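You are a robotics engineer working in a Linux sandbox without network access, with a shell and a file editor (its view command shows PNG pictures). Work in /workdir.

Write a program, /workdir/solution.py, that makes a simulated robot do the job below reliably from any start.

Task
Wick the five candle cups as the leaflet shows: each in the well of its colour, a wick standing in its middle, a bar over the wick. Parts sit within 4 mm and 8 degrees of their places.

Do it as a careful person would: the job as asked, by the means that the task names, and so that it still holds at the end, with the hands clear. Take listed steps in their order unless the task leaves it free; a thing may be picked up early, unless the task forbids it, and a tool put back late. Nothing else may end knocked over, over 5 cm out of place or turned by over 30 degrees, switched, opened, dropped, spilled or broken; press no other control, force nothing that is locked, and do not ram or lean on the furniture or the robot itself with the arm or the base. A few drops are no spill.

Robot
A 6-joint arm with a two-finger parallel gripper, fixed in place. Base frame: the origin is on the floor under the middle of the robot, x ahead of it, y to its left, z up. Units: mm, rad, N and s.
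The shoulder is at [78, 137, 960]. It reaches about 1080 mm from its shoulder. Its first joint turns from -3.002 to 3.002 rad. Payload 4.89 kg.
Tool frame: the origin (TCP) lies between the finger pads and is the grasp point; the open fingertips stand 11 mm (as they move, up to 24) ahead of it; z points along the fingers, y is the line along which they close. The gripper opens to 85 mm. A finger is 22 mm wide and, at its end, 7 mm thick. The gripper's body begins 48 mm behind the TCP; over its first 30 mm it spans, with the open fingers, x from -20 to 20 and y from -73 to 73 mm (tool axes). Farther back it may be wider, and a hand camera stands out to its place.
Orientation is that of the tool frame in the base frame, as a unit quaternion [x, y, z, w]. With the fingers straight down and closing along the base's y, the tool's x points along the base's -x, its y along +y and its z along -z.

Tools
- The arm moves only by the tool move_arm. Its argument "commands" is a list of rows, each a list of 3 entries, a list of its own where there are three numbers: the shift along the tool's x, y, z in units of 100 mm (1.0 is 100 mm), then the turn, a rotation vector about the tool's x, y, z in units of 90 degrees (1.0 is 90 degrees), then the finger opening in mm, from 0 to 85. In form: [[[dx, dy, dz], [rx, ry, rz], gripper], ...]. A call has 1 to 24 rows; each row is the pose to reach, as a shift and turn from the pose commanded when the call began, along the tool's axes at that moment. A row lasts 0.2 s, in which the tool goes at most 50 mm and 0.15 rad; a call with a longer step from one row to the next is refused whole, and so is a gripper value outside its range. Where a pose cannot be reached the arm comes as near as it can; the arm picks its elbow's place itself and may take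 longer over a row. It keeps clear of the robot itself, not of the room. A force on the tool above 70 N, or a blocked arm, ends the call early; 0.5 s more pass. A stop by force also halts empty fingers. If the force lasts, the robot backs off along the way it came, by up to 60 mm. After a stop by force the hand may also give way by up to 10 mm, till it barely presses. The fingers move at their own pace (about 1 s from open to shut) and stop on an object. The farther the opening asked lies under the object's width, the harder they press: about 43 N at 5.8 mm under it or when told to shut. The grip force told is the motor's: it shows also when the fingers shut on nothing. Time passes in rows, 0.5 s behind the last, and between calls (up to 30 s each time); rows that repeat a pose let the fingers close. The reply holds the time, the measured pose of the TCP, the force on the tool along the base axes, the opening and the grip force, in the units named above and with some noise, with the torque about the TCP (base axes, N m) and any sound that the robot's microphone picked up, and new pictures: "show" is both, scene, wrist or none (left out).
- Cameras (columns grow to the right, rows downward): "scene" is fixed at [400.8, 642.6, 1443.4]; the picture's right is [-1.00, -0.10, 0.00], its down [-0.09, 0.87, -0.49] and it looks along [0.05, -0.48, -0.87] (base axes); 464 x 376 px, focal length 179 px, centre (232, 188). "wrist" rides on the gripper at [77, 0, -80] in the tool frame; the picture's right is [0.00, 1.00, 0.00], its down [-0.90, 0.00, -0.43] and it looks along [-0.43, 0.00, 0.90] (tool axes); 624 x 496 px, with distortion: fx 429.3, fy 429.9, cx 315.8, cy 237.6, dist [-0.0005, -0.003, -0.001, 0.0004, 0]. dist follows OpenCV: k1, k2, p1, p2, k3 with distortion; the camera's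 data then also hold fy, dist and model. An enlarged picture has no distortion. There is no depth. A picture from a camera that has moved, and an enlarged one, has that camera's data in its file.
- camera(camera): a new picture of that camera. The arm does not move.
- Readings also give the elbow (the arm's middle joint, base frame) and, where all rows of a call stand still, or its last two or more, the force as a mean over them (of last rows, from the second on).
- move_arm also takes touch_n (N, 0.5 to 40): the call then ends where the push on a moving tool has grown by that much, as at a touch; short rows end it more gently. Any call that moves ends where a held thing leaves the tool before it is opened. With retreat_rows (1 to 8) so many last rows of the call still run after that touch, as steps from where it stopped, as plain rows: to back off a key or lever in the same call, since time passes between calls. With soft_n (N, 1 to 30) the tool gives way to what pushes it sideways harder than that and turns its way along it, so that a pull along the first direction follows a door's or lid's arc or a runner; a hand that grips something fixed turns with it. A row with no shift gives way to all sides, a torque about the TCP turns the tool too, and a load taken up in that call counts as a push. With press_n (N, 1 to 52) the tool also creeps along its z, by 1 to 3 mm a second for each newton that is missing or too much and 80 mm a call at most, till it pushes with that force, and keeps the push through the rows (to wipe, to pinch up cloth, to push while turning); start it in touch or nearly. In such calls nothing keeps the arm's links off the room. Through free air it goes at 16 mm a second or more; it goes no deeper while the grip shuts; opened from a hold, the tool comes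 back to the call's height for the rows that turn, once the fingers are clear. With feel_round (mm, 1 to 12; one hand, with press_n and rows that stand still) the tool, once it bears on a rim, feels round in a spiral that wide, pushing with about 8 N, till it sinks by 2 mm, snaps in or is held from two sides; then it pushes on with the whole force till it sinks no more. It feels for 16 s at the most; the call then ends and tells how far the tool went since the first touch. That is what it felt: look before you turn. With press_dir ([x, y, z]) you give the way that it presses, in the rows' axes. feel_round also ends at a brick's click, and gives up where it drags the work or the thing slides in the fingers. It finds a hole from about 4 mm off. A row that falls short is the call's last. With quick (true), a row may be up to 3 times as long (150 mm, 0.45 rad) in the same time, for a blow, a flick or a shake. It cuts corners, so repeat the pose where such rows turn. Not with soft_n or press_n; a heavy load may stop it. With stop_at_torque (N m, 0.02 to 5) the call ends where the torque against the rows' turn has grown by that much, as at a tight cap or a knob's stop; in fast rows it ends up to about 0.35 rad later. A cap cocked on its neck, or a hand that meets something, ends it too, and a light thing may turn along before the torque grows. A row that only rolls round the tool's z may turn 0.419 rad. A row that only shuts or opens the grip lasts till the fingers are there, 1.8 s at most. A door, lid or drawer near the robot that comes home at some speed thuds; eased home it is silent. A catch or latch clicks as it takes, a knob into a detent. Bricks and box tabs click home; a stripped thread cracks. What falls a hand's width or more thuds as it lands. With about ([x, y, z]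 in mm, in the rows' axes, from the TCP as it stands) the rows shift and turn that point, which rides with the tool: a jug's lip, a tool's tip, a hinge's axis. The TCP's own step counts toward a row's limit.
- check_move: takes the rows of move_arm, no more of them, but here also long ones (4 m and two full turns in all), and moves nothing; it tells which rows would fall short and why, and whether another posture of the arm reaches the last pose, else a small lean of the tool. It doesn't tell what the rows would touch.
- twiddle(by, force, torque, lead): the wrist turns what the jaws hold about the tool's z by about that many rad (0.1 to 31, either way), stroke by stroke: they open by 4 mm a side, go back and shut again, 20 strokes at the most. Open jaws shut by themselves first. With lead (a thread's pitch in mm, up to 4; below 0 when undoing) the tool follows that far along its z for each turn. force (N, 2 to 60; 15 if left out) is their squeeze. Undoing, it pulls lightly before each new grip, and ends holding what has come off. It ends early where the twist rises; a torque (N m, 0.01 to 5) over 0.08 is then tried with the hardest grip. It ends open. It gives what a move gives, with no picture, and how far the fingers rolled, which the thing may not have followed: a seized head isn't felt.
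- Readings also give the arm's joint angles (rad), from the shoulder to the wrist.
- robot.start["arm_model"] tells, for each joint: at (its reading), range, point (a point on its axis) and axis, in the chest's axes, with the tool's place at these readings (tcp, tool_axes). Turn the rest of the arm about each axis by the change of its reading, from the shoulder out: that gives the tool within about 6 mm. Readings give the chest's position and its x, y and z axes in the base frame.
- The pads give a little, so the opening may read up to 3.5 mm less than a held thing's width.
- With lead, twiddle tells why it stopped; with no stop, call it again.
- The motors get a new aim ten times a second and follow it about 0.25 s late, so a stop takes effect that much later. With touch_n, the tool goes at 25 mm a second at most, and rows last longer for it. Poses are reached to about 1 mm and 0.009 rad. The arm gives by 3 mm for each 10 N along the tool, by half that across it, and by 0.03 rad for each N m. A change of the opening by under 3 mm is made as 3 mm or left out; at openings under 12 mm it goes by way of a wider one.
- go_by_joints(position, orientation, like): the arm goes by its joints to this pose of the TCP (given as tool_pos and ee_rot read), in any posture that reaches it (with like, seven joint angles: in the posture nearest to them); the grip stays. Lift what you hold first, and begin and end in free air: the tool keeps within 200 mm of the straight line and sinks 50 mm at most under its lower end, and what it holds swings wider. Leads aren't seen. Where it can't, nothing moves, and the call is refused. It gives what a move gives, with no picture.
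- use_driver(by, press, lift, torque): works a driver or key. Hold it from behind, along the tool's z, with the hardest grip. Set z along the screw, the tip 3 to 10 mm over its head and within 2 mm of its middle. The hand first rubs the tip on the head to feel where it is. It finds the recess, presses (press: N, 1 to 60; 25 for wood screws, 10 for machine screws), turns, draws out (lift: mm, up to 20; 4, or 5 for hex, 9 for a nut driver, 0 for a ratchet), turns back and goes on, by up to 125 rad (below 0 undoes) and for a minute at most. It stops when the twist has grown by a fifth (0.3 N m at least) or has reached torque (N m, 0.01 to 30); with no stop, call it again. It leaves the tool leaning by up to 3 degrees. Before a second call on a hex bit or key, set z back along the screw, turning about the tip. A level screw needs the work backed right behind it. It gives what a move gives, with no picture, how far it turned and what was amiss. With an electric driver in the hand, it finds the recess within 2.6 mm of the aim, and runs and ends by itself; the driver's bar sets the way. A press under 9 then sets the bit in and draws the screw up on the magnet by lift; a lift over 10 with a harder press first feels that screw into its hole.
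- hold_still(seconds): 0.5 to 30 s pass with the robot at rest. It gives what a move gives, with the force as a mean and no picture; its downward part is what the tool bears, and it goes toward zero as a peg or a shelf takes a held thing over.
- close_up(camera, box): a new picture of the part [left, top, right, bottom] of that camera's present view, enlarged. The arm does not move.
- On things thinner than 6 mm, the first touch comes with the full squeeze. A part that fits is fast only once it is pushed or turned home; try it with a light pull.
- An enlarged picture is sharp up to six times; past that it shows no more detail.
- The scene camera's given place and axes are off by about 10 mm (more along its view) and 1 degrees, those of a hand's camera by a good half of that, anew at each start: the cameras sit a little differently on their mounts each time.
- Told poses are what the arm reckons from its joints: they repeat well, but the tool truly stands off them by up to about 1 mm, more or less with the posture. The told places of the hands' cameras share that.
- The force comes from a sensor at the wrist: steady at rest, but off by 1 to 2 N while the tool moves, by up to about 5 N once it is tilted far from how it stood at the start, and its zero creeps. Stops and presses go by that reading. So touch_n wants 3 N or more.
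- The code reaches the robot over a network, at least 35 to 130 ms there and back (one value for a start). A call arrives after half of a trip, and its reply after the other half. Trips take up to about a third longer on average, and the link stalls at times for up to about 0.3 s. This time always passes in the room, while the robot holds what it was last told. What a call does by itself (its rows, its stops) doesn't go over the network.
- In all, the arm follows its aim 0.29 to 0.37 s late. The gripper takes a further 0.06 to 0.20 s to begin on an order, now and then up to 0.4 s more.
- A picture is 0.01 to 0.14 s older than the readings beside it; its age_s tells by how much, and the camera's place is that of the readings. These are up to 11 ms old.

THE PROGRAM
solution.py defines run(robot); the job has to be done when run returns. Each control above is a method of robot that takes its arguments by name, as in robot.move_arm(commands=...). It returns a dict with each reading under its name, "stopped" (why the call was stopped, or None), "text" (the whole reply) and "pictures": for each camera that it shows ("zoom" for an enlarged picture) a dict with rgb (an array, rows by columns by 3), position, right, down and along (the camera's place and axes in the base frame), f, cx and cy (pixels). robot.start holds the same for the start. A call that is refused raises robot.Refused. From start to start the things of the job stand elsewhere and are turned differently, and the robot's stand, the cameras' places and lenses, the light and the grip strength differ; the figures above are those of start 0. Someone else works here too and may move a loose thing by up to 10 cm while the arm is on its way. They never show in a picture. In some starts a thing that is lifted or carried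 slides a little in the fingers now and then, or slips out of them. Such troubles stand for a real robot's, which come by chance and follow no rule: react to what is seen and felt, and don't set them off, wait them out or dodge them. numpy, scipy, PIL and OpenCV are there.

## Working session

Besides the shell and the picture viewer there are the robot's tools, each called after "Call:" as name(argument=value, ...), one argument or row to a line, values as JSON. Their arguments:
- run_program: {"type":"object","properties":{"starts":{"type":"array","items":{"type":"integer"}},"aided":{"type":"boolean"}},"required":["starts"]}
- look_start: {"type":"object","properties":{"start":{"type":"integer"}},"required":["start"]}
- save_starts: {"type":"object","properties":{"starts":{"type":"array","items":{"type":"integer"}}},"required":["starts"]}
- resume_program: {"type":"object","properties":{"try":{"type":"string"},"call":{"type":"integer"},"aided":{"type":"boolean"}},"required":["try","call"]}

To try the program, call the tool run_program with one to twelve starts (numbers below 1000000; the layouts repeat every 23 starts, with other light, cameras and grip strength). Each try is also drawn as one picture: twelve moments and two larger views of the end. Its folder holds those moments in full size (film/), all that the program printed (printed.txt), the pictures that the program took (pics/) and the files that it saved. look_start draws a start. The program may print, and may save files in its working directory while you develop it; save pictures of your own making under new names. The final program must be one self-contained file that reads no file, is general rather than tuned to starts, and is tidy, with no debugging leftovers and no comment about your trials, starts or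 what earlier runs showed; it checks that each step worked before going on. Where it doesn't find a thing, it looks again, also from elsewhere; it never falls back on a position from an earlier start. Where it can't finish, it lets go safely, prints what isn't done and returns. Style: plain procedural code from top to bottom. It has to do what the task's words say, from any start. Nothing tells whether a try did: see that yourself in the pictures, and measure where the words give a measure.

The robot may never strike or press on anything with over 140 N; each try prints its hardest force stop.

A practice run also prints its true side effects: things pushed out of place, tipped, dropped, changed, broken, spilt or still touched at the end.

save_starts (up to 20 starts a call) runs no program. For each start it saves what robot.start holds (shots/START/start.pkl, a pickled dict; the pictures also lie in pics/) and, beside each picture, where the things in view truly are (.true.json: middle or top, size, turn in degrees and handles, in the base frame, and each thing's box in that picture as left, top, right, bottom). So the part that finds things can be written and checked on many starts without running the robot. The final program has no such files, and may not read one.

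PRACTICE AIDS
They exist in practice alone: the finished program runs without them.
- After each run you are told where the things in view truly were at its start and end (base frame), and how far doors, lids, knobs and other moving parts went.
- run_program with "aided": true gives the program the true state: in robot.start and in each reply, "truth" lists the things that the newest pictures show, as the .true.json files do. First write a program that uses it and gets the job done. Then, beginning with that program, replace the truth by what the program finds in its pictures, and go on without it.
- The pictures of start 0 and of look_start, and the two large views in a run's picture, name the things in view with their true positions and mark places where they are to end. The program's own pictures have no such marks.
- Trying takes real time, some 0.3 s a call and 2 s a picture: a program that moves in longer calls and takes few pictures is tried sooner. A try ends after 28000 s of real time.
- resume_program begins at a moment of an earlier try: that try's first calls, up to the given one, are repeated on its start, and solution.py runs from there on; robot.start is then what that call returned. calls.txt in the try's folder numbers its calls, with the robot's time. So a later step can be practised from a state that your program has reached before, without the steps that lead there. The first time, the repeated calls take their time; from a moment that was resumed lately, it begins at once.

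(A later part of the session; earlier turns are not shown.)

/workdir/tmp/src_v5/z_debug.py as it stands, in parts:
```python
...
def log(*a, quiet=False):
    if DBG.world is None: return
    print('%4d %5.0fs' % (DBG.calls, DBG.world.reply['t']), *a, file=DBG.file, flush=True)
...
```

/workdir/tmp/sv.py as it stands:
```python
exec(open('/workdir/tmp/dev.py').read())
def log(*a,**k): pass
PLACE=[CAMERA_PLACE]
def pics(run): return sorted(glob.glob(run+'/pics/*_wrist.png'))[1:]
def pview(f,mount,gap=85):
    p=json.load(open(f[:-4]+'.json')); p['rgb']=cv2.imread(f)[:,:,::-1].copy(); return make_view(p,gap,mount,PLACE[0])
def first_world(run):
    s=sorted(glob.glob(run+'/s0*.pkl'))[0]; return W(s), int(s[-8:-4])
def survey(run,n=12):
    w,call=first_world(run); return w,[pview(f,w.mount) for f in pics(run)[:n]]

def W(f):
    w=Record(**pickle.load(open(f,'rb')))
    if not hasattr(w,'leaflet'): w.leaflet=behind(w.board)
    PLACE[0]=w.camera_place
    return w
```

Call:
run_program(
  starts=[12,14,16,18,20,21,22,0,9,4],
  aided=true,
)

```text
start 12: the program ran to its end; ended at 704 s after 281 calls; force stops 0; side effects: none; picture: runs/023_start12/film.png
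truly, at the start (base frame, mm): pouring jig middle [255.0, 684.0, 762.0], turned 0.0 degrees; candle cup middle [146.0, 492.0, 776.0], turned 50.0 degrees; tabbed wick middle [430.0, 375.0, 746.0], turned 172.0 degrees; centring bar middle [505.0, 570.0, 763.0], turned 0.0 degrees; candle cup middle [235.0, 521.0, 776.0], turned 17.0 degrees; tabbed wick middle [495.0, 457.0, 789.0], turned 0.0 degrees; centring bar middle [634.0, 566.0, 761.0], turned -142.0 degrees; candle cup middle [-85.0, 649.0, 776.0], turned -164.0 degrees; tabbed wick middle [555.0, 457.0, 789.0], turned 0.0 degrees; centring bar middle [505.0, 620.0, 763.0], turned 0.0 degrees; candle cup middle [-89.0, 500.0, 776.0], turned 126.0 degrees; tabbed wick middle [465.0, 512.0, 789.0], turned 0.0 degrees; centring bar middle [629.0, 697.0, 758.0], turned 174.0 degrees; candle cup middle [-14.0, 599.0, 776.0], turned 179.0 degrees; tabbed wick middle [540.0, 498.0, 789.0], turned 88.0 degrees; centring bar middle [573.0, 740.0, 751.0], turned -13.0 degrees
truly, at the end (base frame, mm): pouring jig middle [255.0, 684.0, 762.0], turned 0.0 degrees; candle cup middle [110.0, 693.0, 790.0], turned 61.0 degrees; centring bar middle [184.0, 691.0, 820.0], turned 90.0 degrees; candle cup middle [184.0, 691.0, 790.0], turned 64.0 degrees; tabbed wick middle [183.0, 692.0, 809.0], turned 41.0 degrees; centring bar middle [256.0, 693.0, 820.0], turned -90.0 degrees; candle cup middle [255.0, 693.0, 790.0], turned -154.0 degrees; tabbed wick middle [326.0, 693.0, 809.0], turned 33.0 degrees; centring bar middle [111.0, 692.0, 820.0], turned 89.0 degrees; candle cup middle [326.0, 692.0, 790.0], turned 57.0 degrees; tabbed wick middle [110.0, 693.0, 809.0], turned 39.0 degrees; centring bar middle [325.0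, 692.0, 820.0], turned -91.0 degrees; candle cup middle [399.0, 692.0, 790.0], turned 119.0 degrees; tabbed wick middle [255.0, 693.0, 809.0], turned 118.0 degrees; centring bar middle [399.0, 691.0, 820.0], turned -90.0 degrees; candle leaflet middle [255.0, 845.0, 873.0], turned 0.0 degrees
Looking again: staged in row 6: the held thing left the tool
Looking again: staged in row 3: the held thing left the tool
Looking again: staged in row 4: the held thing left the tool
Looking again: staged in row 4: the held thing left the tool
Looking again: the fingers didn't close on a wick
Looking again: the fingers didn't close on a wick
Looking again: the fingers didn't close on a wick
Looking again: staged in row 6: the held thing left the tool
end t=704 undone []

start 14: the program ran to its end; ended at 832 s after 323 calls; force stops 0; side effects: none; picture: runs/023_start14/film.png
truly, at the start (base frame, mm): pouring jig middle [105.0, 684.0, 762.0], turned 0.0 degrees; candle cup middle [-262.0, 466.0, 776.0], turned 76.0 degrees; tabbed wick middle [182.0, 398.0, 780.0], turned -126.0 degrees; centring bar middle [285.0, 563.0, 755.0], turned 44.0 degrees; candle cup middle [-20.0, 466.0, 776.0], turned 157.0 degrees; tabbed wick middle [345.0, 457.0, 789.0], turned 0.0 degrees; centring bar middle [482.0, 593.0, 762.0], turned 3.0 degrees; candle cup middle [85.0, 537.0, 776.0], turned -177.0 degrees; tabbed wick middle [405.0, 457.0, 789.0], turned 0.0 degrees; centring bar middle [355.0, 620.0, 763.0], turned 0.0 degrees; candle cup middle [-176.0, 416.0, 772.0], turned 8.0 degrees; tabbed wick middle [315.0, 512.0, 789.0], turned 0.0 degrees; centring bar middle [461.0, 732.0, 752.0], turned -129.0 degrees; candle cup middle [107.0, 468.0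, 776.0], turned -178.0 degrees; tabbed wick middle [375.0, 512.0, 789.0], turned 0.0 degrees; centring bar middle [341.0, 700.0, 757.0], turned -162.0 degrees
truly, at the end (base frame, mm): pouring jig middle [105.0, 684.0, 762.0], turned 0.0 degrees; candle cup middle [-40.0, 692.0, 790.0], turned 63.0 degrees; tabbed wick middle [178.0, 692.0, 809.0], turned -105.0 degrees; centring bar middle [33.0, 692.0, 820.0], turned 90.0 degrees; candle cup middle [33.0, 691.0, 790.0], turned 177.0 degrees; tabbed wick middle [33.0, 692.0, 809.0], turned 31.0 degrees; centring bar middle [105.0, 692.0, 820.0], turned 90.0 degrees; candle cup middle [105.0, 692.0, 790.0], turned -147.0 degrees; tabbed wick middle [104.0, 692.0, 809.0], turned 39.0 degrees; centring bar middle [-40.0, 693.0, 820.0], turned 90.0 degrees; candle cup middle [178.0, 692.0, 790.0], turned 7.0 degrees; centring bar middle [178.0, 692.0, 820.0], turned -90.0 degrees; candle cup middle [250.0, 691.0, 790.0], turned -152.0 degrees; tabbed wick middle [-40.0, 692.0, 809.0], turned 50.0 degrees; centring bar middle [251.0, 692.0, 820.0], turned -90.0 degrees; candle leaflet middle [108.0, 849.0, 873.0], turned 1.0 degrees
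Looking again: staged in row 5: the held thing left the tool
Looking again: staged in row 6: the held thing left the tool
Looking again: staged in row 6: the held thing left the tool
Looking again: staged in row 6: the held thing left the tool
Looking again: stopped in row 17: the held thing left the tool; the commanded pose is now the measured one
Looking again: staged in row 4: the held thing left the tool
Looking again: staged in row 22: the held thing left the tool
Looking again: the place for the bar isn't as it was
Looking again: the place for the bar isn't as it was
Looking again: stopped in row 4: the held thing left the tool; the commanded pose is now the measured one
end t=832 undone []

start 16: the program ran to its end; ended at 632 s after 265 calls; force stops 0; side effects: none; picture: runs/023_start16/film.png
truly, at the start (base frame, mm): pouring jig middle [255.0, 671.0, 762.0], turned -1.0 degrees; candle cup middle [-41.0, 601.0, 776.0], turned -139.0 degrees; tabbed wick middle [427.0, 361.0, 780.0], turned -37.0 degrees; centring bar middle [477.0, 567.0, 761.0], turned -148.0 degrees; candle cup middle [81.0, 559.0, 776.0], turned 52.0 degrees; tabbed wick middle [493.0, 442.0, 789.0], turned -1.0 degrees; centring bar middle [604.0, 554.0, 763.0], turned -1.0 degrees; candle cup middle [-117.0, 455.0, 776.0], turned 117.0 degrees; tabbed wick middle [580.0, 440.0, 789.0], turned -18.0 degrees; centring bar middle [506.0, 691.0, 755.0], turned -169.0 degrees; candle cup middle [175.0, 517.0, 776.0], turned 33.0 degrees; tabbed wick middle [464.0, 497.0, 789.0], turned -1.0 degrees; centring bar middle [593.0, 664.0, 763.0], turned 121.0 degrees; candle cup middle [305.0, 469.0, 776.0], turned -43.0 degrees; tabbed wick middle [524.0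, 496.0, 789.0], turned -1.0 degrees; centring bar middle [505.0, 655.0, 763.0], turned -1.0 degrees
truly, at the end (base frame, mm): pouring jig middle [255.0, 671.0, 762.0], turned -1.0 degrees; candle cup middle [112.0, 681.0, 790.0], turned -159.0 degrees; tabbed wick middle [327.0, 678.0, 809.0], turned -9.0 degrees; centring bar middle [183.0, 680.0, 820.0], turned -91.0 degrees; candle cup middle [183.0, 680.0, 790.0], turned 81.0 degrees; tabbed wick middle [183.0, 680.0, 809.0], turned 40.0 degrees; centring bar middle [328.0, 678.0, 820.0], turned 89.0 degrees; candle cup middle [256.0, 678.0, 790.0], turned 126.0 degrees; tabbed wick middle [255.0, 678.0, 809.0], turned 12.0 degrees; centring bar middle [255.0, 678.0, 820.0], turned 90.0 degrees; candle cup middle [328.0, 678.0, 790.0], turned -7.0 degrees; centring bar middle [400.0, 677.0, 820.0], turned 89.0 degrees; candle cup middle [400.0, 677.0, 790.0], turned -74.0 degrees; tabbed wick middle [111.0, 681.0, 809.0], turned 40.0 degrees; centring bar middle [112.0, 680.0, 820.0], turned 90.0 degrees; candle board middle [254.0, 572.0, 750.0], turned -1.0 degrees
Looking again: staged in row 3: the held thing left the tool
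Looking again: staged in row 4: the held thing left the tool
Looking again: staged in row 5: the held thing left the tool
Looking again: staged in row 5: the held thing left the tool
Looking again: staged in row 3: the held thing left the tool
Looking again: staged in row 4: the held thing left the tool
end t=632 undone []

start 18: the program crashed; ended at 1250 s after 442 calls; force stops 0; side effects: wick bar1 is still touched; picture: runs/023_start18/film.png
truly, at the start (base frame, mm): pouring jig middle [255.0, 684.0, 762.0], turned 0.0 degrees; candle cup middle [17.0, 580.0, 776.0], turned 94.0 degrees; tabbed wick middle [419.0, 462.0, 789.0], turned 60.0 degrees; centring bar middle [505.0, 570.0, 763.0], turned 0.0 degrees; candle cup middle [114.0, 536.0, 776.0], turned -111.0 degrees; tabbed wick middle [495.0, 457.0, 789.0], turned 0.0 degrees; centring bar middle [631.0, 596.0, 762.0], turned 38.0 degrees; candle cup middle [240.0, 515.0, 776.0], turned -115.0 degrees; tabbed wick middle [555.0, 457.0, 789.0], turned 0.0 degrees; centring bar middle [527.0, 726.0, 753.0], turned 144.0 degrees; candle cup middle [-39.0, 422.0, 774.0], turned 19.0 degrees; tabbed wick middle [465.0, 512.0, 789.0], turned 0.0 degrees; centring bar middle [597.0, 723.0, 753.0], turned -125.0 degrees; candle cup middle [-114.0, 523.0, 776.0], turned -129.0 degrees; tabbed wick middle [525.0, 512.0, 789.0], turned 0.0 degrees; centring bar middle [505.0, 670.0, 763.0], turned 0.0 degrees
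truly, at the end (base frame, mm): pouring jig middle [255.0, 684.0, 762.0], turned 0.0 degrees; candle cup middle [111.0, 692.0, 790.0], turned 1.0 degrees; tabbed wick middle [183.0, 692.0, 809.0], turned 87.0 degrees; centring bar middle [233.0, 647.0, 983.0], turned 85.0 degrees; candle cup middle [183.0, 692.0, 790.0], turned -81.0 degrees; tabbed wick middle [327.0, 693.0, 809.0], turned 29.0 degrees; centring bar middle [254.0, 560.0, 755.0], turned 0.0 degrees; candle cup middle [255.0, 692.0, 790.0], turned -75.0 degrees; tabbed wick middle [400.0, 692.0, 809.0], turned 20.0 degrees; centring bar middle [164.0, 504.0, 755.0], turned -180.0 degrees; candle cup middle [327.0, 692.0, 790.0], turned -46.0 degrees; tabbed wick middle [111.0, 693.0, 809.0], turned 39.0 degrees; centring bar middle [14.0, 531.0, 755.0], turned -60.0 degrees; candle cup middle [399.0, 692.0, 790.0], turned 161.0 degrees; tabbed wick middle [255.0, 692.0, 809.0], turned 20.0 degrees; centring bar middle [119.0, 692.0, 826.0], turned 81.0 degrees
t the tool
Looking again: staged in row 22: the held thing left the tool
Looking again: the bar doesn't go in
Looking again: the bar doesn't go in
Looking again: staged in row 4: the held thing left the tool
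Looking again: the views of a bar don't agree
Looking again: the place for the bar isn't as it was
Looking again: the place for the bar isn't as it was
Looking again: the bar doesn't go in
Looking again: the bar doesn't go in
Looking again: the bar doesn't go in
Looking again: the bar doesn't go in
Looking again: the bar doesn't go in
Traceback (most recent call last):
  File "solution.py", line 1730, in carry_out
    put(world, well if ready else None)
    ~~~^^^^^^^^^^^^^^^^^^^^^^^^^^^^^^^^
  File "solution.py", line 1681, in put
    raise Trouble(f"the {kind} doesn't go in")
<run_path>.Trouble: the bar doesn't go in

During handling of the above exception, another exception occurred:

Traceback (most recent call last):
  File "solution.py", line 1803, in run
    do_job(world)
    ~~~~~~^^^^^^^
  File "solution.py", line 1775, in do_job
    do_step(world, due[0])
    ~~~~~~~^^^^^^^^^^^^^^^
  File "solution.py", line 1755, in do_step
    carry_out(world, *chosen)
    ~~~~~~~~~^^^^^^^^^^^^^^^^
  File "solution.py", line 1737, in carry_out
    look_around(world, place[:3, 3])
    ~~~~~~~~~~~^^^^^^^^^^^^^^^^^^^^^
  File "solution.py", line 1437, in look_around
    views = look(world, sides_of(world, point, (-40, 0), (0, 10), (40, 0)))
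  File "solution.py", line 1322, in look
    views.append(travel(world, aloft(world, tool)))
                 ~~~~~~^^^^^^^^^^^^^^^^^^^^^^^^^^^
  File "solution.py", line 1095, in travel
    return move_freely(world, rise + path + sink, picture=True)
  File "solution.py", line 1020, in move_freely
    view = move(world, poses + poses[-1:] * (2 if picture else 0), step, picture)
  File "solution.py", line 1011, in move
    view = take_reply(world, world.robot.move_arm(commands=as_commands(world, rows), **options, **show))
                             ~~~~~~~~~~~~~~~~~~~~^^^^^^^^^^^^^^^^^^^^^^^^^^^^^^^^^^^^^^^^^^^^^^^^^^^^^^
  File "solution.py", line 1849, in g
    if world.reply['t'] > CAP: log('CAP'); raise SystemError('cap')
                                           ^^^^^^^^^^^^^^^^^^^^^^^^
SystemError: cap

start 20: the program crashed; ended at 1251 s after 388 calls; force stops 0; side effects: none; picture: runs/023_start20/film.png
truly, at the start (base frame, mm): pouring jig middle [405.0, 684.0, 762.0], turned 0.0 degrees; candle cup middle [44.0, 420.0, 773.0], turned -130.0 degrees; tabbed wick middle [572.0, 378.0, 746.0], turned -4.0 degrees; centring bar middle [655.0, 570.0, 763.0], turned 0.0 degrees; candle cup middle [126.0, 523.0, 776.0], turned -173.0 degrees; tabbed wick middle [645.0, 457.0, 789.0], turned 0.0 degrees; centring bar middle [755.0, 570.0, 763.0], turned 0.0 degrees; candle cup middle [46.0, 639.0, 776.0], turned -100.0 degrees; tabbed wick middle [705.0, 457.0, 789.0], turned 0.0 degrees; centring bar middle [685.0, 607.0, 761.0], turned 17.0 degrees; candle cup middle [45.0, 544.0, 776.0], turned 121.0 degrees; tabbed wick middle [615.0, 512.0, 789.0], turned 0.0 degrees; centring bar middle [795.0, 683.0, 760.0], turned -14.0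 degrees; candle cup middle [380.0, 514.0, 776.0], turned -59.0 degrees; tabbed wick middle [675.0, 512.0, 789.0], turned 0.0 degrees; centring bar middle [717.0, 690.0, 755.0], turned 91.0 degrees
truly, at the end (base frame, mm): pouring jig middle [405.0, 684.0, 762.0], turned 0.0 degrees; candle cup middle [260.0, 692.0, 790.0], turned 64.0 degrees; tabbed wick middle [477.0, 691.0, 809.0], turned -145.0 degrees; centring bar middle [261.0, 692.0, 820.0], turned 90.0 degrees; candle cup middle [333.0, 693.0, 790.0], turned 176.0 degrees; tabbed wick middle [333.0, 693.0, 809.0], turned 31.0 degrees; centring bar middle [405.0, 692.0, 820.0], turned 90.0 degrees; candle cup middle [405.0, 693.0, 790.0], turned -147.0 degrees; tabbed wick middle [405.0, 693.0, 809.0], turned 31.0 degrees; centring bar middle [333.0, 692.0, 820.0], turned 90.0 degrees; candle cup middle [477.0, 691.0, 790.0], turned 64.0 degrees; tabbed wick middle [260.0, 693.0, 809.0], turned 30.0 degrees; candle cup middle [548.0, 692.0, 790.0], turned -79.0 degrees; tabbed wick middle [547.0, 692.0, 809.0], turned -130.0 degrees; centring bar middle [478.0, 691.0, 820.0], turned 91.0 degrees; candle board middle [405.0, 585.0, 750.0], turned 0.0 degrees
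Looking again: staged in row 3: the held thing left the tool
Leaving out a view: the arm falls short
Looking again: a cup isn't where it was
Looking again: staged in row 3: the held thing left the tool
Looking again: staged in row 10: the held thing left the tool
Looking again: staged in row 4: the held thing left the tool
Looking again: staged in row 5: the held thing left the tool
Looking again: staged in row 6: the held thing left the tool
Traceback (most recent call last):
  File "solution.py", line 1803, in run
    do_job(world)
    ~~~~~~^^^^^^^
  File "solution.py", line 1775, in do_job
    do_step(world, due[0])
    ~~~~~~~^^^^^^^^^^^^^^^
  File "solution.py", line 1760, in do_step
    take_stock(world, look(world, places))
                      ~~~~^^^^^^^^^^^^^^^
  File "solution.py", line 1322, in look
    views.append(travel(world, aloft(world, tool)))
                 ~~~~~~^^^^^^^^^^^^^^^^^^^^^^^^^^^
  File "solution.py", line 1095, in travel
    return move_freely(world, rise + path + sink, picture=True)
  File "solution.py", line 1020, in move_freely
    view = move(world, poses + poses[-1:] * (2 if picture else 0), step, picture)
  File "solution.py", line 1011, in move
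    view = take_reply(world, world.robot.move_arm(commands=as_commands(world, rows), **options, **show))
                             ~~~~~~~~~~~~~~~~~~~~^^^^^^^^^^^^^^^^^^^^^^^^^^^^^^^^^^^^^^^^^^^^^^^^^^^^^^
  File "solution.py", line 1849, in g
    if world.reply['t'] > CAP: log('CAP'); raise SystemError('cap')
                                           ^^^^^^^^^^^^^^^^^^^^^^^^
SystemError: cap

start 21: the program ran to its end; ended at 794 s after 308 calls; force stops 0; side effects: none; picture: runs/023_start21/film.png
truly, at the start (base frame, mm): pouring jig middle [305.0, 734.0, 762.0], turned 0.0 degrees; candle cup middle [111.0, 601.0, 776.0], turned -16.0 degrees; tabbed wick middle [459.0, 460.0, 780.0], turned 142.0 degrees; centring bar middle [529.0, 638.0, 762.0], turned 15.0 degrees; candle cup middle [211.0, 608.0, 776.0], turned 114.0 degrees; tabbed wick middle [545.0, 507.0, 789.0], turned 0.0 degrees; centring bar middle [655.0, 620.0, 763.0], turned 0.0 degrees; candle cup middle [-56.0, 617.0, 776.0], turned 43.0 degrees; tabbed wick middle [605.0, 507.0, 789.0], turned 0.0 degrees; centring bar middle [561.0, 777.0, 755.0], turned 19.0 degrees; candle cup middle [303.0, 550.0, 776.0], turned 144.0 degrees; tabbed wick middle [515.0, 562.0, 789.0], turned 0.0 degrees; centring bar middle [648.0, 756.0, 755.0], turned 106.0 degrees; candle cup middle [22.0, 500.0, 776.0], turned 114.0 degrees; tabbed wick middle [575.0, 562.0, 789.0], turned 0.0 degrees; centring bar middle [555.0, 720.0, 763.0], turned 0.0 degrees
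truly, at the end (base frame, mm): pouring jig middle [305.0, 734.0, 762.0], turned 0.0 degrees; candle cup middle [162.0, 741.0, 790.0], turned -6.0 degrees; tabbed wick middle [376.0, 743.0, 809.0], turned 162.0 degrees; centring bar middle [233.0, 742.0, 820.0], turned 90.0 degrees; candle cup middle [233.0, 742.0, 790.0], turned 153.0 degrees; tabbed wick middle [233.0, 742.0, 809.0], turned 41.0 degrees; centring bar middle [377.0, 743.0, 820.0], turned 90.0 degrees; candle cup middle [305.0, 741.0, 790.0], turned 53.0 degrees; tabbed wick middle [305.0, 742.0, 809.0], turned 31.0 degrees; centring bar middle [305.0, 741.0, 820.0], turned -90.0 degrees; candle cup middle [377.0, 742.0, 790.0], turned 115.0 degrees; tabbed wick middle [448.0, 742.0, 809.0], turned -30.0 degrees; centring bar middle [449.0, 741.0, 820.0], turned 90.0 degrees; candle cup middle [448.0, 741.0, 790.0], turned 54.0 degrees; tabbed wick middle [161.0, 742.0, 809.0], turned 30.0 degrees; centring bar middle [162.0, 741.0, 820.0], turned 90.0 degrees
Looking again: staged in row 3: the held thing left the tool
Looking again: staged in row 7: the held thing left the tool
Looking again: staged in row 4: the held thing left the tool
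Looking again: staged in row 4: the held thing left the tool
Looking again: stopped in row 10: the held thing left the tool; the commanded pose is now the measured one
Looking again: the fingers didn't close on a wick
Looking again: the fingers didn't close on a wick
Looking again: a wick isn't where it was
Looking again: staged in row 5: the held thing left the tool
Looking again: staged in row 6: the held thing left the tool
end t=794 undone []

start 22: the program ran to its end; ended at 822 s after 309 calls; force stops 0; side effects: none; picture: runs/023_start22/film.png
truly, at the start (base frame, mm): pouring jig middle [391.0, 730.0, 762.0], turned 0.0 degrees; candle cup middle [6.0, 581.0, 776.0], turned -60.0 degrees; tabbed wick middle [528.0, 516.0, 789.0], turned -129.0 degrees; centring bar middle [640.0, 614.0, 763.0], turned 0.0 degrees; candle cup middle [367.0, 571.0, 776.0], turned 139.0 degrees; tabbed wick middle [629.0, 501.0, 789.0], turned 0.0 degrees; candle cup middle [186.0, 635.0, 776.0], turned -38.0 degrees; centring bar middle [640.0, 664.0, 763.0], turned 0.0 degrees; candle cup middle [281.0, 544.0, 776.0], turned -123.0 degrees; tabbed wick middle [599.0, 556.0, 789.0], turned 0.0 degrees; centring bar middle [740.0, 663.0, 763.0], turned 0.0 degrees; candle cup middle [26.0, 676.0, 776.0], turned -86.0 degrees; candle board middle [390.0, 631.0, 750.0], turned 0.0 degrees; candle leaflet middle [405.0, 895.0, 873.0], turned 0.0 degrees
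truly, at the end (base frame, mm): pouring jig middle [391.0, 730.0, 762.0], turned 0.0 degrees; candle cup middle [246.0, 740.0, 790.0], turned -111.0 degrees; tabbed wick middle [246.0, 741.0, 809.0], turned -91.0 degrees; centring bar middle [246.0, 740.0, 820.0], turned 89.0 degrees; candle cup middle [319.0, 738.0, 790.0], turned 110.0 degrees; tabbed wick middle [463.0, 738.0, 809.0], turned 79.0 degrees; centring bar middle [320.0, 738.0, 820.0], turned 91.0 degrees; candle cup middle [391.0, 738.0, 790.0], turned -84.0 degrees; centring bar middle [392.0, 738.0, 820.0], turned -91.0 degrees; candle cup middle [463.0, 738.0, 790.0], turned -165.0 degrees; tabbed wick middle [319.0, 738.0, 809.0], turned 31.0 degrees; centring bar middle [464.0, 738.0, 820.0], turned 89.0 degrees; candle cup middle [534.0, 738.0, 790.0], turned -147.0 degrees; tabbed wick middle [392.0, 739.0, 809.0], turned 29.0 degrees; centring bar middle [534.0, 738.0, 820.0], turned -91.0 degrees; candle leaflet middle [405.0, 895.0, 873.0], turned 0.0 degrees
truly, parts that move: small shipping carton back bottom flap turns from 90 (shut) to 0 (open) degrees: 0 at the start, 0 to 0 on the way, 0 at the end; small shipping carton left bottom flap turns from 90 (shut) to 0 (open) degrees: 0 at the start, 0 to 0 on the way, 0 at the end; small shipping carton front bottom flap turns from 90 (shut) to 0 (open) degrees: 0 at the start, 0 to 0 on the way, 0 at the end
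Looking again: staged in row 6: the held thing left the tool
Looking again: a cup isn't where it was
Looking again: staged in row 6: the held thing left the tool
Looking again: staged in row 5: the held thing left the tool
Looking again: staged in row 5: the held thing left the tool
Looking again: staged in row 4: the held thing left the tool
Looking again: staged in row 3: the held thing left the tool
end t=822 undone []

start 0: the program ran to its end; ended at 616 s after 250 calls; force stops 0; side effects: none; picture: runs/023_start0/film.png
truly, at the start (base frame, mm): pouring jig middle [405.0, 684.0, 762.0], turned 0.0 degrees; candle cup middle [72.0, 578.0, 776.0], turned -108.0 degrees; centring bar middle [654.0, 581.0, 763.0], turned 0.0 degrees; candle cup middle [94.0, 417.0, 773.0], turned -155.0 degrees; tabbed wick middle [645.0, 457.0, 789.0], turned 0.0 degrees; centring bar middle [755.0, 570.0, 763.0], turned 0.0 degrees; candle cup middle [210.0, 570.0, 776.0], turned 0.0 degrees; centring bar middle [639.0, 709.0, 755.0], turned 5.0 degrees; candle cup middle [318.0, 415.0, 772.0], turned 144.0 degrees; tabbed wick middle [604.0, 503.0, 789.0], turned -145.0 degrees; centring bar middle [764.0, 715.0, 753.0], turned -106.0 degrees; candle cup middle [449.0, 454.0, 776.0], turned -80.0 degrees; tabbed wick middle [675.0, 512.0, 789.0], turned 0.0 degrees; centring bar middle [655.0, 670.0, 763.0], turned 0.0 degrees
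truly, at the end (base frame, mm): pouring jig middle [405.0, 684.0, 762.0], turned 0.0 degrees; candle cup middle [261.0, 691.0, 790.0], turned -105.0 degrees; centring bar middle [261.0, 692.0, 820.0], turned 90.0 degrees; candle cup middle [334.0, 691.0, 790.0], turned -116.0 degrees; tabbed wick middle [405.0, 694.0, 809.0], turned 20.0 degrees; centring bar middle [406.0, 693.0, 820.0], turned 90.0 degrees; candle cup middle [405.0, 693.0, 790.0], turned -43.0 degrees; tabbed wick middle [477.0, 693.0, 809.0], turned 37.0 degrees; centring bar middle [547.0, 691.0, 820.0], turned 90.0 degrees; candle cup middle [477.0, 692.0, 790.0], turned 123.0 degrees; tabbed wick middle [261.0, 692.0, 809.0], turned -114.0 degrees; centring bar middle [478.0, 693.0, 820.0], turned -90.0 degrees; candle cup middle [548.0, 692.0, 790.0], turned -101.0 degrees; tabbed wick middle [334.0, 692.0, 809.0], turned 30.0 degrees; centring bar middle [335.0, 691.0, 820.0], turned -91.0 degrees; candle leaflet middle [405.0, 845.0, 873.0], turned 0.0 degrees
Looking again: a cup isn't where it was
Looking again: staged in row 12: the held thing left the tool
Looking again: staged in row 11: the held thing left the tool
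Looking again: staged in row 7: the held thing left the tool
Looking again: staged in row 6: the held thing left the tool
Looking again: staged in row 3: the held thing left the tool
Looking again: the fingers met something on their way to a bar
end t=616 undone []

start 9: the program crashed; ended at 1250 s after 377 calls; force stops 0; side effects: none; picture: runs/023_start9/film.png
truly, at the start (base frame, mm): pouring jig middle [205.0, 684.0, 762.0], turned 0.0 degrees; candle cup middle [-9.0, 568.0, 776.0], turned 88.0 degrees; tabbed wick middle [376.0, 374.0, 780.0], turned 42.0 degrees; centring bar middle [455.0, 570.0, 763.0], turned 0.0 degrees; candle cup middle [142.0, 485.0, 776.0], turned -156.0 degrees; tabbed wick middle [445.0, 457.0, 789.0], turned 0.0 degrees; centring bar middle [555.0, 570.0, 763.0], turned 0.0 degrees; candle cup middle [-102.0, 437.0, 776.0], turned 81.0 degrees; tabbed wick middle [531.0, 451.0, 789.0], turned -20.0 degrees; centring bar middle [455.0, 620.0, 763.0], turned 0.0 degrees; candle cup middle [-5.0, 471.0, 776.0], turned -145.0 degrees; tabbed wick middle [415.0, 512.0, 789.0], turned 0.0 degrees; centring bar middle [582.0, 711.0, 757.0], turned 116.0 degrees; candle cup middle [-147.0, 598.0, 776.0], turned -78.0 degrees; tabbed wick middle [475.0, 512.0, 789.0], turned 0.0 degrees; centring bar middle [465.0, 733.0, 755.0], turned -12.0 degrees
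truly, at the end (base frame, mm): pouring jig middle [205.0, 684.0, 762.0], turned 0.0 degrees; candle cup middle [61.0, 691.0, 790.0], turned 102.0 degrees; tabbed wick middle [349.0, 693.0, 809.0], turned 73.0 degrees; centring bar middle [134.0, 692.0, 820.0], turned 90.0 degrees; candle cup middle [133.0, 692.0, 790.0], turned -115.0 degrees; tabbed wick middle [204.0, 693.0, 809.0], turned 30.0 degrees; centring bar middle [204.0, 693.0, 820.0], turned 90.0 degrees; candle cup middle [205.0, 692.0, 790.0], turned 91.0 degrees; tabbed wick middle [278.0, 693.0, 809.0], turned 11.0 degrees; centring bar middle [61.0, 691.0, 820.0], turned 90.0 degrees; candle cup middle [278.0, 692.0, 790.0], turned -125.0 degrees; tabbed wick middle [60.0, 692.0, 809.0], turned 45.0 degrees; centring bar middle [278.0, 692.0, 820.0], turned -91.0 degrees; candle cup middle [349.0, 692.0, 790.0], turned -158.0 degrees; tabbed wick middle [134.0, 692.0, 809.0], turned 30.0 degrees; centring bar middle [486.0, 810.0, 746.0], turned -30.0 degrees
Looking again: staged in row 5: the held thing left the tool
Looking again: staged in row 10: the held thing left the tool
Looking again: staged in row 4: the held thing left the tool
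Looking again: staged in row 4: the held thing left the tool
Looking again: staged in row 3: the held thing left the tool
Looking again: staged in row 5: the held thing left the tool
Looking again: no way to hold a bar
Looking again: no way to hold a bar
Looking again: no way to hold a bar
Looking again: no way to hold a bar
Looking again: no way to hold a bar
Looking again: no way to hold a bar
Looking again: no way to hold a bar
Leaving out a view: the arm falls short
Traceback (most recent call last):
  File "solution.py", line 1803, in run
    do_job(world)
    ~~~~~~^^^^^^^
  File "solution.py", line 1775, in do_job
    do_step(world, due[0])
    ~~~~~~~^^^^^^^^^^^^^^^
  File "solution.py", line 1764, in do_step
    look_at_jig(world)
    ~~~~~~~~~~~^^^^^^^
  File "solution.py", line 1447, in look_at_jig
    views = look(world, JIG_VIEWS, away=290, height=70)
  File "solution.py", line 1322, in look
    views.append(travel(world, aloft(world, tool)))
                 ~~~~~~^^^^^^^^^^^^^^^^^^^^^^^^^^^
  File "solution.py", line 1095, in travel
    return move_freely(world, rise + path + sink, picture=True)
  File "solution.py", line 1020, in move_freely
    view = move(world, poses + poses[-1:] * (2 if picture else 0), step, picture)
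  File "solution.py", line 1011, in move
    view = take_reply(world, world.robot.move_arm(commands=as_commands(world, rows), **options, **show))
                             ~~~~~~~~~~~~~~~~~~~~^^^^^^^^^^^^^^^^^^^^^^^^^^^^^^^^^^^^^^^^^^^^^^^^^^^^^^
  File "solution.py", line 1849, in g
    if world.reply['t'] > CAP: log('CAP'); raise SystemError('cap')
                                           ^^^^^^^^^^^^^^^^^^^^^^^^
SystemError: cap

start 4: the program ran to its end; ended at 663 s after 260 calls; force stops 0; side effects: none; picture: runs/023_start4/film.png
truly, at the start (base frame, mm): pouring jig middle [186.0, 674.0, 762.0], turned 0.0 degrees; candle cup middle [-80.0, 467.0, 776.0], turned 3.0 degrees; tabbed wick middle [345.0, 433.0, 789.0], turned -43.0 degrees; centring bar middle [436.0, 560.0, 763.0], turned 0.0 degrees; candle cup middle [-192.0, 429.0, 776.0], turned 125.0 degrees; tabbed wick middle [426.0, 447.0, 789.0], turned 0.0 degrees; centring bar middle [536.0, 560.0, 763.0], turned 0.0 degrees; candle cup middle [218.0, 445.0, 776.0], turned 172.0 degrees; tabbed wick middle [486.0, 447.0, 789.0], turned 0.0 degrees; centring bar middle [436.0, 610.0, 763.0], turned 0.0 degrees; candle cup middle [-180.0, 606.0, 776.0], turned -104.0 degrees; tabbed wick middle [396.0, 502.0, 789.0], turned 0.0 degrees; centring bar middle [573.0, 673.0, 755.0], turned 100.0 degrees; candle cup middle [-9.0, 563.0, 776.0], turned 129.0 degrees; tabbed wick middle [456.0, 502.0, 789.0], turned 0.0 degrees; centring bar middle [498.0, 713.0, 755.0], turned -147.0 degrees
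truly, at the end (base frame, mm): pouring jig middle [186.0, 674.0, 762.0], turned 0.0 degrees; candle cup middle [42.0, 682.0, 790.0], turned -7.0 degrees; tabbed wick middle [42.0, 683.0, 809.0], turned 0.0 degrees; centring bar middle [114.0, 683.0, 820.0], turned 90.0 degrees; candle cup middle [115.0, 683.0, 790.0], turned 128.0 degrees; tabbed wick middle [186.0, 682.0, 809.0], turned 30.0 degrees; centring bar middle [330.0, 682.0, 820.0], turned 90.0 degrees; candle cup middle [187.0, 682.0, 790.0], turned -139.0 degrees; tabbed wick middle [258.0, 682.0, 809.0], turned 29.0 degrees; centring bar middle [42.0, 682.0, 820.0], turned 90.0 degrees; candle cup middle [258.0, 682.0, 790.0], turned -105.0 degrees; centring bar middle [258.0, 681.0, 820.0], turned -90.0 degrees; candle cup middle [330.0, 683.0, 790.0], turned 69.0 degrees; tabbed wick middle [114.0, 684.0, 809.0], turned 32.0 degrees; centring bar middle [186.0, 681.0, 820.0], turned -90.0 degrees; candle leaflet middle [205.0, 845.0, 873.0], turned 0.0 degrees
truly, parts that move: small shipping carton left bottom flap turns from 90 (shut) to 0 (open) degrees: 0 at the start, 0 to 0 on the way, 0 at the end
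Looking again: staged in row 5: the held thing left the tool
Looking again: staged in row 5: the held thing left the tool
Looking again: staged in row 6: the held thing left the tool
Looking again: staged in row 4: the held thing left the tool
Looking again: staged in row 6: the held thing left the tool
Looking again: staged in row 9: the held thing left the tool
end t=663 undone []
```

```bash
cd /workdir && F=' stock \|parts:\|in cup\|   well\|mouth vote'; grep -v "$F" runs/023_start12/log.txt | cut -c1-170 | grep -B4 "didn't close" ; echo; grep -v "$F" runs/023_start21/log.txt | cut -c1-170 | grep -B4 "didn't close\|isn't where\|stopped in row 10"; echo;  grep -h 'LAG\|SHORT' runs/023_*/log.txt | cut -c1-150 | head -30
```

```text
 154   362s     left wick mark 0.82 d [-0.9  0.7 -0. ] rot [ 0.  0. -0.] vs truth [-0.2 -0.9  0. ] tilt 0/0
 154   362s pick wick [430.  374.5 746.3] tilt 95 -> well 4 4 cost 95 grip 3/21 lean 50
 156   373s     pick wick mark 0.76 d [ 0.  -0.1 -0. ] rot [-0.1 -2.5 -0. ] vs truth [ 0.  -0.6  0.3] tilt 93/96
 159   377s   grip missed 0.7 gap 0.0 force 28 None
 160   378s TROUBLE [429.3 340.1 768.8] the fingers didn't close on a wick
 164   390s pick wick [418.1 373.6 746. ] tilt 94 -> well 4 4 cost 93 grip 3/21 lean 49
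 166   405s     pick wick mark 0.70 d [-0.2 -0.1  0. ] rot [-0.5 -1.1 -0. ] vs truth [-0.1 -0.5 -0. ] tilt 93/96
 169   408s   grip missed 0.6 gap 0.0 force 28 None
 170   409s TROUBLE [425.  340.3 767. ] the fingers didn't close on a wick
 174   420s pick wick [418.9 374.  745.9] tilt 93 -> well 4 4 cost 143 grip 3/21 lean 48
 176   433s     pick wick mark 0.69 d [-0.1 -0.2  0. ] rot [-0.5 -0.8 -0. ] vs truth [-0.2 -0.2 -0.1] tilt 93/96
 179   437s   grip missed 1.0 gap 0.0 force 28 None
 180   438s TROUBLE [424.5 339.9 766.7] the fingers didn't close on a wick

 157   379s     left wick mark 0.85 d [-0.5  1.3 -0. ] rot [ 0.   0.  -0.1] vs truth [-0.8 -0.8 -1. ] tilt 0/0
 157   379s pick wick [544.4 523.8 754.1] tilt 94 -> well 4 4 cost 93 grip 3/21 lean 49
 159   388s     pick wick mark 0.82 d [0.  0.1 0. ] rot [-0.6 -0.8 -0. ] vs truth [-1.5 -0.1 -0.9] tilt 94/96
 162   392s   grip missed -0.5 gap 3.2 force 38 None
 163   392s STOP stopped in row 10: the held thing left the tool; the commanded pose is now the measured one [541.9, 546.8, 899.6] 0.0
 163   394s   LAG 166.3 22.8
 163   394s TROUBLE [541.9 545.9 899.5] stopped in row 10: the held thing left the tool; the commanded pose is now the measured one
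 168   404s pick wick [526.2 558.4 754.4] tilt 94 -> well 4 4 cost 94 grip 3/21 lean 49
 170   418s     pick wick mark 0.81 d [ 0.6  0.4 -0. ] rot [-0.4 -2.4  0. ] vs truth [-1.1 -0.2 -0.7] tilt 93/96
 173   422s   grip missed 0.2 gap 0.0 force 33 None
 174   423s TROUBLE [559.2 548.2 775.6] the fingers didn't close on a wick
 178   433s pick wick [526.3 558.6 754. ] tilt 94 -> well 4 4 cost 144 grip 3/21 lean 49
 180   443s     pick wick mark 0.81 d [ 0.5  0.3 -0.1] rot [-0.4 -2.2  0. ] vs truth [-1.2 -0.2 -1. ] tilt 93/96
 183   446s   grip missed 0.1 gap 0.0 force 33 None
 184   448s TROUBLE [558.7 548.3 775.3] the fingers didn't close on a wick
 188   458s pick wick [527.1 563.4 752.6] tilt 97 -> well 4 None cost 24 grip 3/21 lean 7
 189   465s     pick wick mark 0.37 d [ 0.6 -0.1 -0. ] rot [ 0.5 -1.   0. ] vs truth [-1.3  1.3 -2.4] tilt 96/96
 189   465s TROUBLE [513.5 567.9 808.2] a wick isn't where it was

  36   118s   LAG 39.8 0.1
  86   232s   LAG 3.6 0.0
 129   322s   LAG 133.0 3.0
 166   403s   LAG 340.1 0.2
 179   445s   LAG 398.7 0.3
  31   104s   LAG 115.2 0.2
  41   125s   LAG 125.9 0.4
 128   302s   LAG 253.2 5.6
 138   326s   LAG 250.1 5.7
 250   616s   LAG 144.1 6.3
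  21    89s   LAG 202.9 0.3
  31   110s   LAG 121.6 0.6
  95   238s   LAG 245.9 4.6
 116   286s   LAG 241.3 4.8
 189   460s   LAG 327.4 0.6
 278   698s   LAG 3.0 0.2
 291   737s   LAG 220.4 0.6
  17    80s   LAG 3.3 0.1
  31   104s   LAG 133.0 0.1
  41   125s   LAG 102.8 0.4
  95   235s   LAG 285.5 5.6
 105   260s   LAG 335.7 5.8
 197   463s   LAG 265.1 0.3
 207   493s   LAG 250.9 0.1
  21    86s   LAG 55.3 0.1
  76   219s   LAG 342.9 14.4
  92   253s   LAG 3.6 0.2
  96   263s   LAG 3.9 0.5
 121   314s   LAG 256.5 5.8
 164   404s   LAG 250.8 6.5
```

```bash
cd /workdir && F=' stock \|parts:\|in cup\|   well\|mouth vote'; grep -v "$F" runs/023_start18/log.txt | cut -c1-170 | sed -n '/pick bar/,$p' | head -60
```

```text
 184   451s pick bar [505.1 669.1 763.9] tilt 0 -> well 0 0 cost 2 grip 16/34 lean 0
 185   456s     pick bar mark 0.74 d [ 0.1 -0.1  0.1] rot [-0.  -0.1 -0.4] vs truth [ 0.2 -1.   1. ] tilt 0/0
 188   459s   grip missed 0.3 gap 16.1 force 16 None
 189   459s STOP staged in row 22: the held thing left the tool [79.6, 692.7, 897.0] 29.7
 189   465s TROUBLE [ 80.2 691.9 897.2] staged in row 22: the held thing left the tool
 194   474s INSPECT 0
 197   494s pick bar [505.4 568.9 763.5] tilt 0 -> well 0 0 cost 2 grip 16/34 lean 0
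 199   513s     pick bar mark 0.69 d [0.1 0.2 0.1] rot [-0.   0.1 -0. ] vs truth [ 0.5 -0.9  0.6] tilt 0/0
 202   517s   grip missed 0.1 gap 16.1 force 21 None
 204   524s     hold bar mark 0.69 d [ 0.2 -0.2  0.1] rot [-1.   0.  -0.1] vs truth [ 0.6 -1.2  0. ] tilt 1/0
 204   524s     target cup mark 0.50 d [-0.2  0.3 -0. ] rot [ 0. -0. -0.] vs truth [ 0.3 -1.   0.9] tilt 0/0
 204   524s     target wick mark 0.81 d [-0.4  0.   0. ] rot [-0.1  0.  -0. ] vs truth [ 0.2 -1.   0.9] tilt 0/0
 206   527s   put missed 20.0 off [-0.3  0.2] force [-0.3, -0.1, 0.7] stopped in row 2: the force on the tool 
 208   530s     hold bar mark 0.68 d [-0. -0.  0.] rot [-0.4  0.1 -0.1] vs truth [ 0.2 -0.7  0.6] tilt 1/0
 208   530s     target cup mark 0.51 d [ 0.3  0.2 -0. ] rot [ 0. -0.  0.] vs truth [ 0.8 -1.1  0.9] tilt 0/0
 208   530s     target wick mark 0.82 d [0.1 0.1 0. ] rot [-0.1  0.1 -0. ] vs truth [ 0.7 -0.9  0.9] tilt 0/0
 210   533s   put missed 20.2 off [-0.3 -0.1] force [-0.1, 0.0, 1.2] stopped in row 2: the force on the tool 
 212   536s     hold bar mark 0.66 d [ 0.1 -0.   0.1] rot [-1.2  0.5  0.2] vs truth [ 0.7 -1.1  0.8] tilt 1/1
 212   536s     target cup mark 0.55 d [-0.  0.  0.] rot [ 0. -0. -0.] vs truth [ 0.5 -1.3  0.9] tilt 0/0
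 212   536s     target wick mark 0.82 d [-0. -0.  0.] rot [-0.1  0.  -0. ] vs truth [ 0.6 -1.   0.9] tilt 0/0
 214   539s   put missed 20.2 off [-0.2  0.1] force [-0.2, -0.3, 1.3] stopped in row 2: the force on the tool 
 215   540s TROUBLE [112.3 690.4 895.5] the bar doesn't go in
 219   548s INSPECT 0
 223   577s     hold bar mark 0.68 d [-0.2  0.4 -2.2] rot [ 1.5  0.4 -0.2] vs truth [ 0.6 -0.7 -0.3] tilt 2/3
 223   577s     target cup mark 0.54 d [-0.3  0.3  0. ] rot [ 0. -0.  0.] vs truth [ 0.2 -1.1  0.9] tilt 0/0
 223   577s     target wick mark 0.84 d [-0.4  0.3  0. ] rot [-0.   0.1 -0. ] vs truth [ 0.3 -0.8  0.9] tilt 0/0
 225   580s   put missed 19.9 off [-0.5  0.5] force [0.0, 0.1, 1.2] stopped in row 2: the force on the tool 
 227   583s     hold bar mark 0.69 d [ 0.  -0.3  0.4] rot [-0.3  0.6 -0. ] vs truth [ 0.2 -0.9  0.3] tilt 1/0
 227   583s     target cup mark 0.49 d [ 0.1  0.2 -0. ] rot [ 0. -0. -0.] vs truth [ 0.6 -1.1  0.9] tilt 0/0
 227   583s     target wick mark 0.81 d [-0.2  0.1  0. ] rot [-0.  0. -0.] vs truth [ 0.6 -1.   0.9] tilt 0/0
 229   586s   put missed 20.1 off [0.2 0.2] force [-0.5, -0.2, 0.9] stopped in row 2: the force on the tool 
 231   589s     hold bar mark 0.68 d [ 0.  -0.1 -0.2] rot [-0.4  0.  -0.1] vs truth [ 0.5 -1.3 -0.1] tilt 0/1
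 231   589s     target cup mark 0.54 d [-0.1 -0.  -0. ] rot [ 0. -0. -0.] vs truth [ 0.4 -1.4  0.9] tilt 0/0
 231   589s     target wick mark 0.81 d [-0.2  0.1  0. ] rot [-0.  0. -0.] vs truth [ 0.6 -1.   0.9] tilt 0/0
 233   592s   put missed 19.6 off [0.4 0.2] force [-0.3, 0.2, 1.6] stopped in row 2: the force on the tool 
 234   594s TROUBLE [112.8 690.4 897.7] the bar doesn't go in
 238   602s INSPECT 0
 242   631s     hold bar mark 0.74 d [0.1 0.  0.1] rot [-0.8  0.2  0.1] vs truth [ 0.3 -1.1  0. ] tilt 1/1
 248   645s pick bar [527.8 725.3 754.4] tilt 7 -> well 0 0 cost 1 grip 16/34 lean 7
 249   658s     pick bar mark 0.76 d [ 0.6  0.5 -0.1] rot [-0.   0.4  0.1] vs truth [ 1.4 -0.3  1.3] tilt 8/11
 252   661s   grip missed 0.3 gap 16.5 force 16 None
 253   661s STOP staged in row 4: the held thing left the tool [451.0, 722.1, 897.3] 29.9
 253   663s   LAG 372.7 6.5
 253   663s TROUBLE [451.  721.2 897. ] staged in row 4: the held thing left the tool
 258   675s pick bar [519.7 729.9 758.1] tilt 90 -> well 0 None cost 15 grip 8/26 lean 0
 259   690s     pick bar mark 0.83 d [0.1 0.4 0.1] rot [ 0.  -0.3 -0.4] vs truth [ 0.8 -0.7  1.2] tilt 90/90
 262   694s   grip missed -0.1 gap 7.9 force 22 None
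 263   698s     hold bar mark 0.66 d [-0.   0.3 -0.5] rot [-0.  -0.1  0.4] vs truth [ 0.6 -1.5  0.9] tilt 90/90
 269   712s pick bar [631.3 594.4 763.8] tilt 9 -> well 0 0 cost 7 grip 16/34 lean 5
 270   726s     pick bar mark 0.79 d [-0.5  0.2 -0. ] rot [ 6.1  0.7 -0.1] vs truth [-1.1 -1.4  1.8] tilt 12/13
 270   726s pick bar [630.9 594.6 763.8] tilt 12 -> well 0 0 cost 5 grip 16/34 lean 12
 271   730s     pick bar mark 0.71 d [ 1.  -0.5 -0.1] rot [-6.1  0.   0.3] vs truth [-0.1 -1.9  1.7] tilt 11/13
 271   730s pick bar [631.9 594.1 763.7] tilt 10 -> well 0 0 cost 7 grip 16/34 lean 4
 272   733s     pick bar mark 0.80 d [-0.6  0.4 -0. ] rot [ 6.2 -0.1 -0.3] vs truth [-0.8 -1.5  1.7] tilt 12/13
 272   733s pick bar [631.2 594.5 763.7] tilt 12 -> well 0 0 cost 6 grip 16/34 lean 12
 273   736s     pick bar mark 0.71 d [ 0.6 -0.4 -0. ] rot [-6.1  0.   0.2] vs truth [-0.2 -1.9  1.7] tilt 10/13
 273   736s TROUBLE [638.6 592.2 819.2] the views of a bar don't agree
 277   744s pick bar [596.5 722.  753.7] tilt 5 -> well 0 0 cost 3 grip 16/34 lean 9
 278   758s     pick bar mark 0.82 d [-0.2  0.6 -0.1] rot [ 0.   0.4 -0. ] vs truth [-0.7 -0.4  1.6] tilt 6/7
 281   761s   grip missed -0.1 gap 16.5 force 15 None
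```

```bash
cd /workdir && F=' stock \|in cup\|   well\|mouth vote'; grep -v "$F" runs/023_start20/log.txt | cut -c1-170 | grep -A8 'staged in row [56]' | tail -24; grep "truly\|bar" runs/023_start20/printed.txt | head -3; python - <<'EOF'
import cv2,numpy as np,glob,re
L=open('runs/023_start20/log.txt').read().splitlines()
k=[int(l.split()[0]) for l in L if 'staged' in l][-1]
s=[f for f in sorted(glob.glob('runs/023_start20/d*_stock.jpg')) if int(f[-14:-10])>k][0]; print(s)
cv2.imwrite('tmp/x1.png',np.vstack([cv2.imread('runs/023_start18/d0197_stock.jpg'),cv2.imread(s)]))
EOF
python tmp/why.py $(ls runs/023_start9/s0*.pkl | tail -1) bar 5
```

```text
 240   606s STOP staged in row 5: the held thing left the tool [691.8, 587.5, 893.5] 30.4
 240   608s   LAG 332.9 17.9
 240   608s TROUBLE [691.8 586.8 893.6] staged in row 5: the held thing left the tool
 245   618s parts: b(796,682,759 t7 0.72) b(718,689,754 t0 0.73) c1(333,691,790 t0 0.89) c2(404,691,790 t0 0.75) c3(477,690,790 t0 0.82) c4(549,690,790 t0 0.86) c0(260,69
 245   618s pick bar [731.2 583.8 762. ] tilt 12 -> well 2 2 cost 7 grip 16/34 lean 12
 246   632s     pick bar mark 0.75 d [-0.9  0.   0.1] rot [0.  0.  0.1] vs truth [-0.7 -0.2  0.1] tilt 12/12
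 249   637s   grip missed -0.2 gap 16.0 force 30 None
 250   642s     hold bar mark 0.75 d [ 0.   0.2 -0.5] rot [-1.4 -0.2 -0. ] vs truth [ 0.3  0.  -0.7] tilt 1/1
 250   642s     target cup mark 0.62 d [-0.7  0.7  0. ] rot [0. 0. 0.] vs truth [ 0. -1.  0.] tilt 0/0
 250   642s     target wick mark 0.71 d [ 0.2  0.7 -0. ] rot [ 0. -0.  0.] vs truth [0.7 0.1 0. ] tilt 0/0
 252   647s   put missed -0.2 off [-0.4  0.1] force [0.3, -0.1, 0.7] stopped in row 3: the force on the tool 
--
 272   687s STOP staged in row 6: the held thing left the tool [774.8, 670.9, 893.2] 80.0
 272   689s   LAG 125.0 19.9
 272   689s TROUBLE [774.6 670.2 893. ] staged in row 6: the held thing left the tool
 277   702s parts: c1(333,691,790 t0 0.89) c2(404,691,790 t0 0.75) c3(477,690,790 t0 0.82) c4(549,690,790 t0 0.86) c0(260,691,790 t0 0.56) w(260,692,809 t0 0.80) w(332,69
 294   753s parts: c1(333,691,790 t0 0.89) c2(404,691,790 t0 0.75) c3(477,690,790 t0 0.82) c4(549,690,790 t0 0.86) c0(260,691,790 t0 0.56) w(260,692,809 t0 0.80) w(332,69
 294   753s INSPECT 0
 297   780s parts: c1(333,691,790 t0 0.89) c2(404,691,790 t0 0.75) c3(477,690,790 t0 0.82) c4(549,690,790 t0 0.86) c0(260,691,790 t0 0.76) w(260,692,809 t0 0.80) w(332,69
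 297   780s INSPECT 1
 300   799s parts: c1(333,691,790 t0 0.73) c2(404,691,790 t0 0.75) c3(477,690,790 t0 0.82) c4(549,690,790 t0 0.86) c0(260,691,790 t0 0.76) w(260,692,809 t0 0.80) w(332,69
 300   799s INSPECT 2
 303   819s parts: c1(333,691,790 t0 0.73) c2(405,691,790 t0 0.76) c3(477,690,790 t0 0.82) c4(549,690,790 t0 0.86) c0(260,691,790 t0 0.76) w(260,692,809 t0 0.80) w(332,69
runs/023_start20/d0277_stock.jpg
bar [484.7 810.4 746.7] axis [-0.02, 0.01, 1.0] board [281.  224.3  -3.1] shoulder [ 60.   -0.1 960.1] board heading 0.017974609910236135
[(69, None, 15), (69, None, 15)]
0.1 w 16/25 cost 66 lean 15 dir 55 reach [76. 91.] roll -1.7 ('ground', 0, [-11, 20, 24])
-0.6 w 16/34 cost 60 lean 15 dir 55 reach [76. 91.] roll -1.7 ('ground', 0, [-11, 24, 23])
-1.1 w 16/25 cost 66 lean 20 dir 103 reach [75. 89.] roll 1.4 ('ground', 0, [-11, -20, 24])
-1.1 w 16/25 cost 66 lean 20 dir 103 reach [75. 89.] roll -1.8 ('ground', 0, [11, 20, 24])
-1.2 w 16/25 cost 66 lean 28 dir 119 reach [69. 84.] roll 1.3 ('ground', 0, [-11, -20, 24])
```

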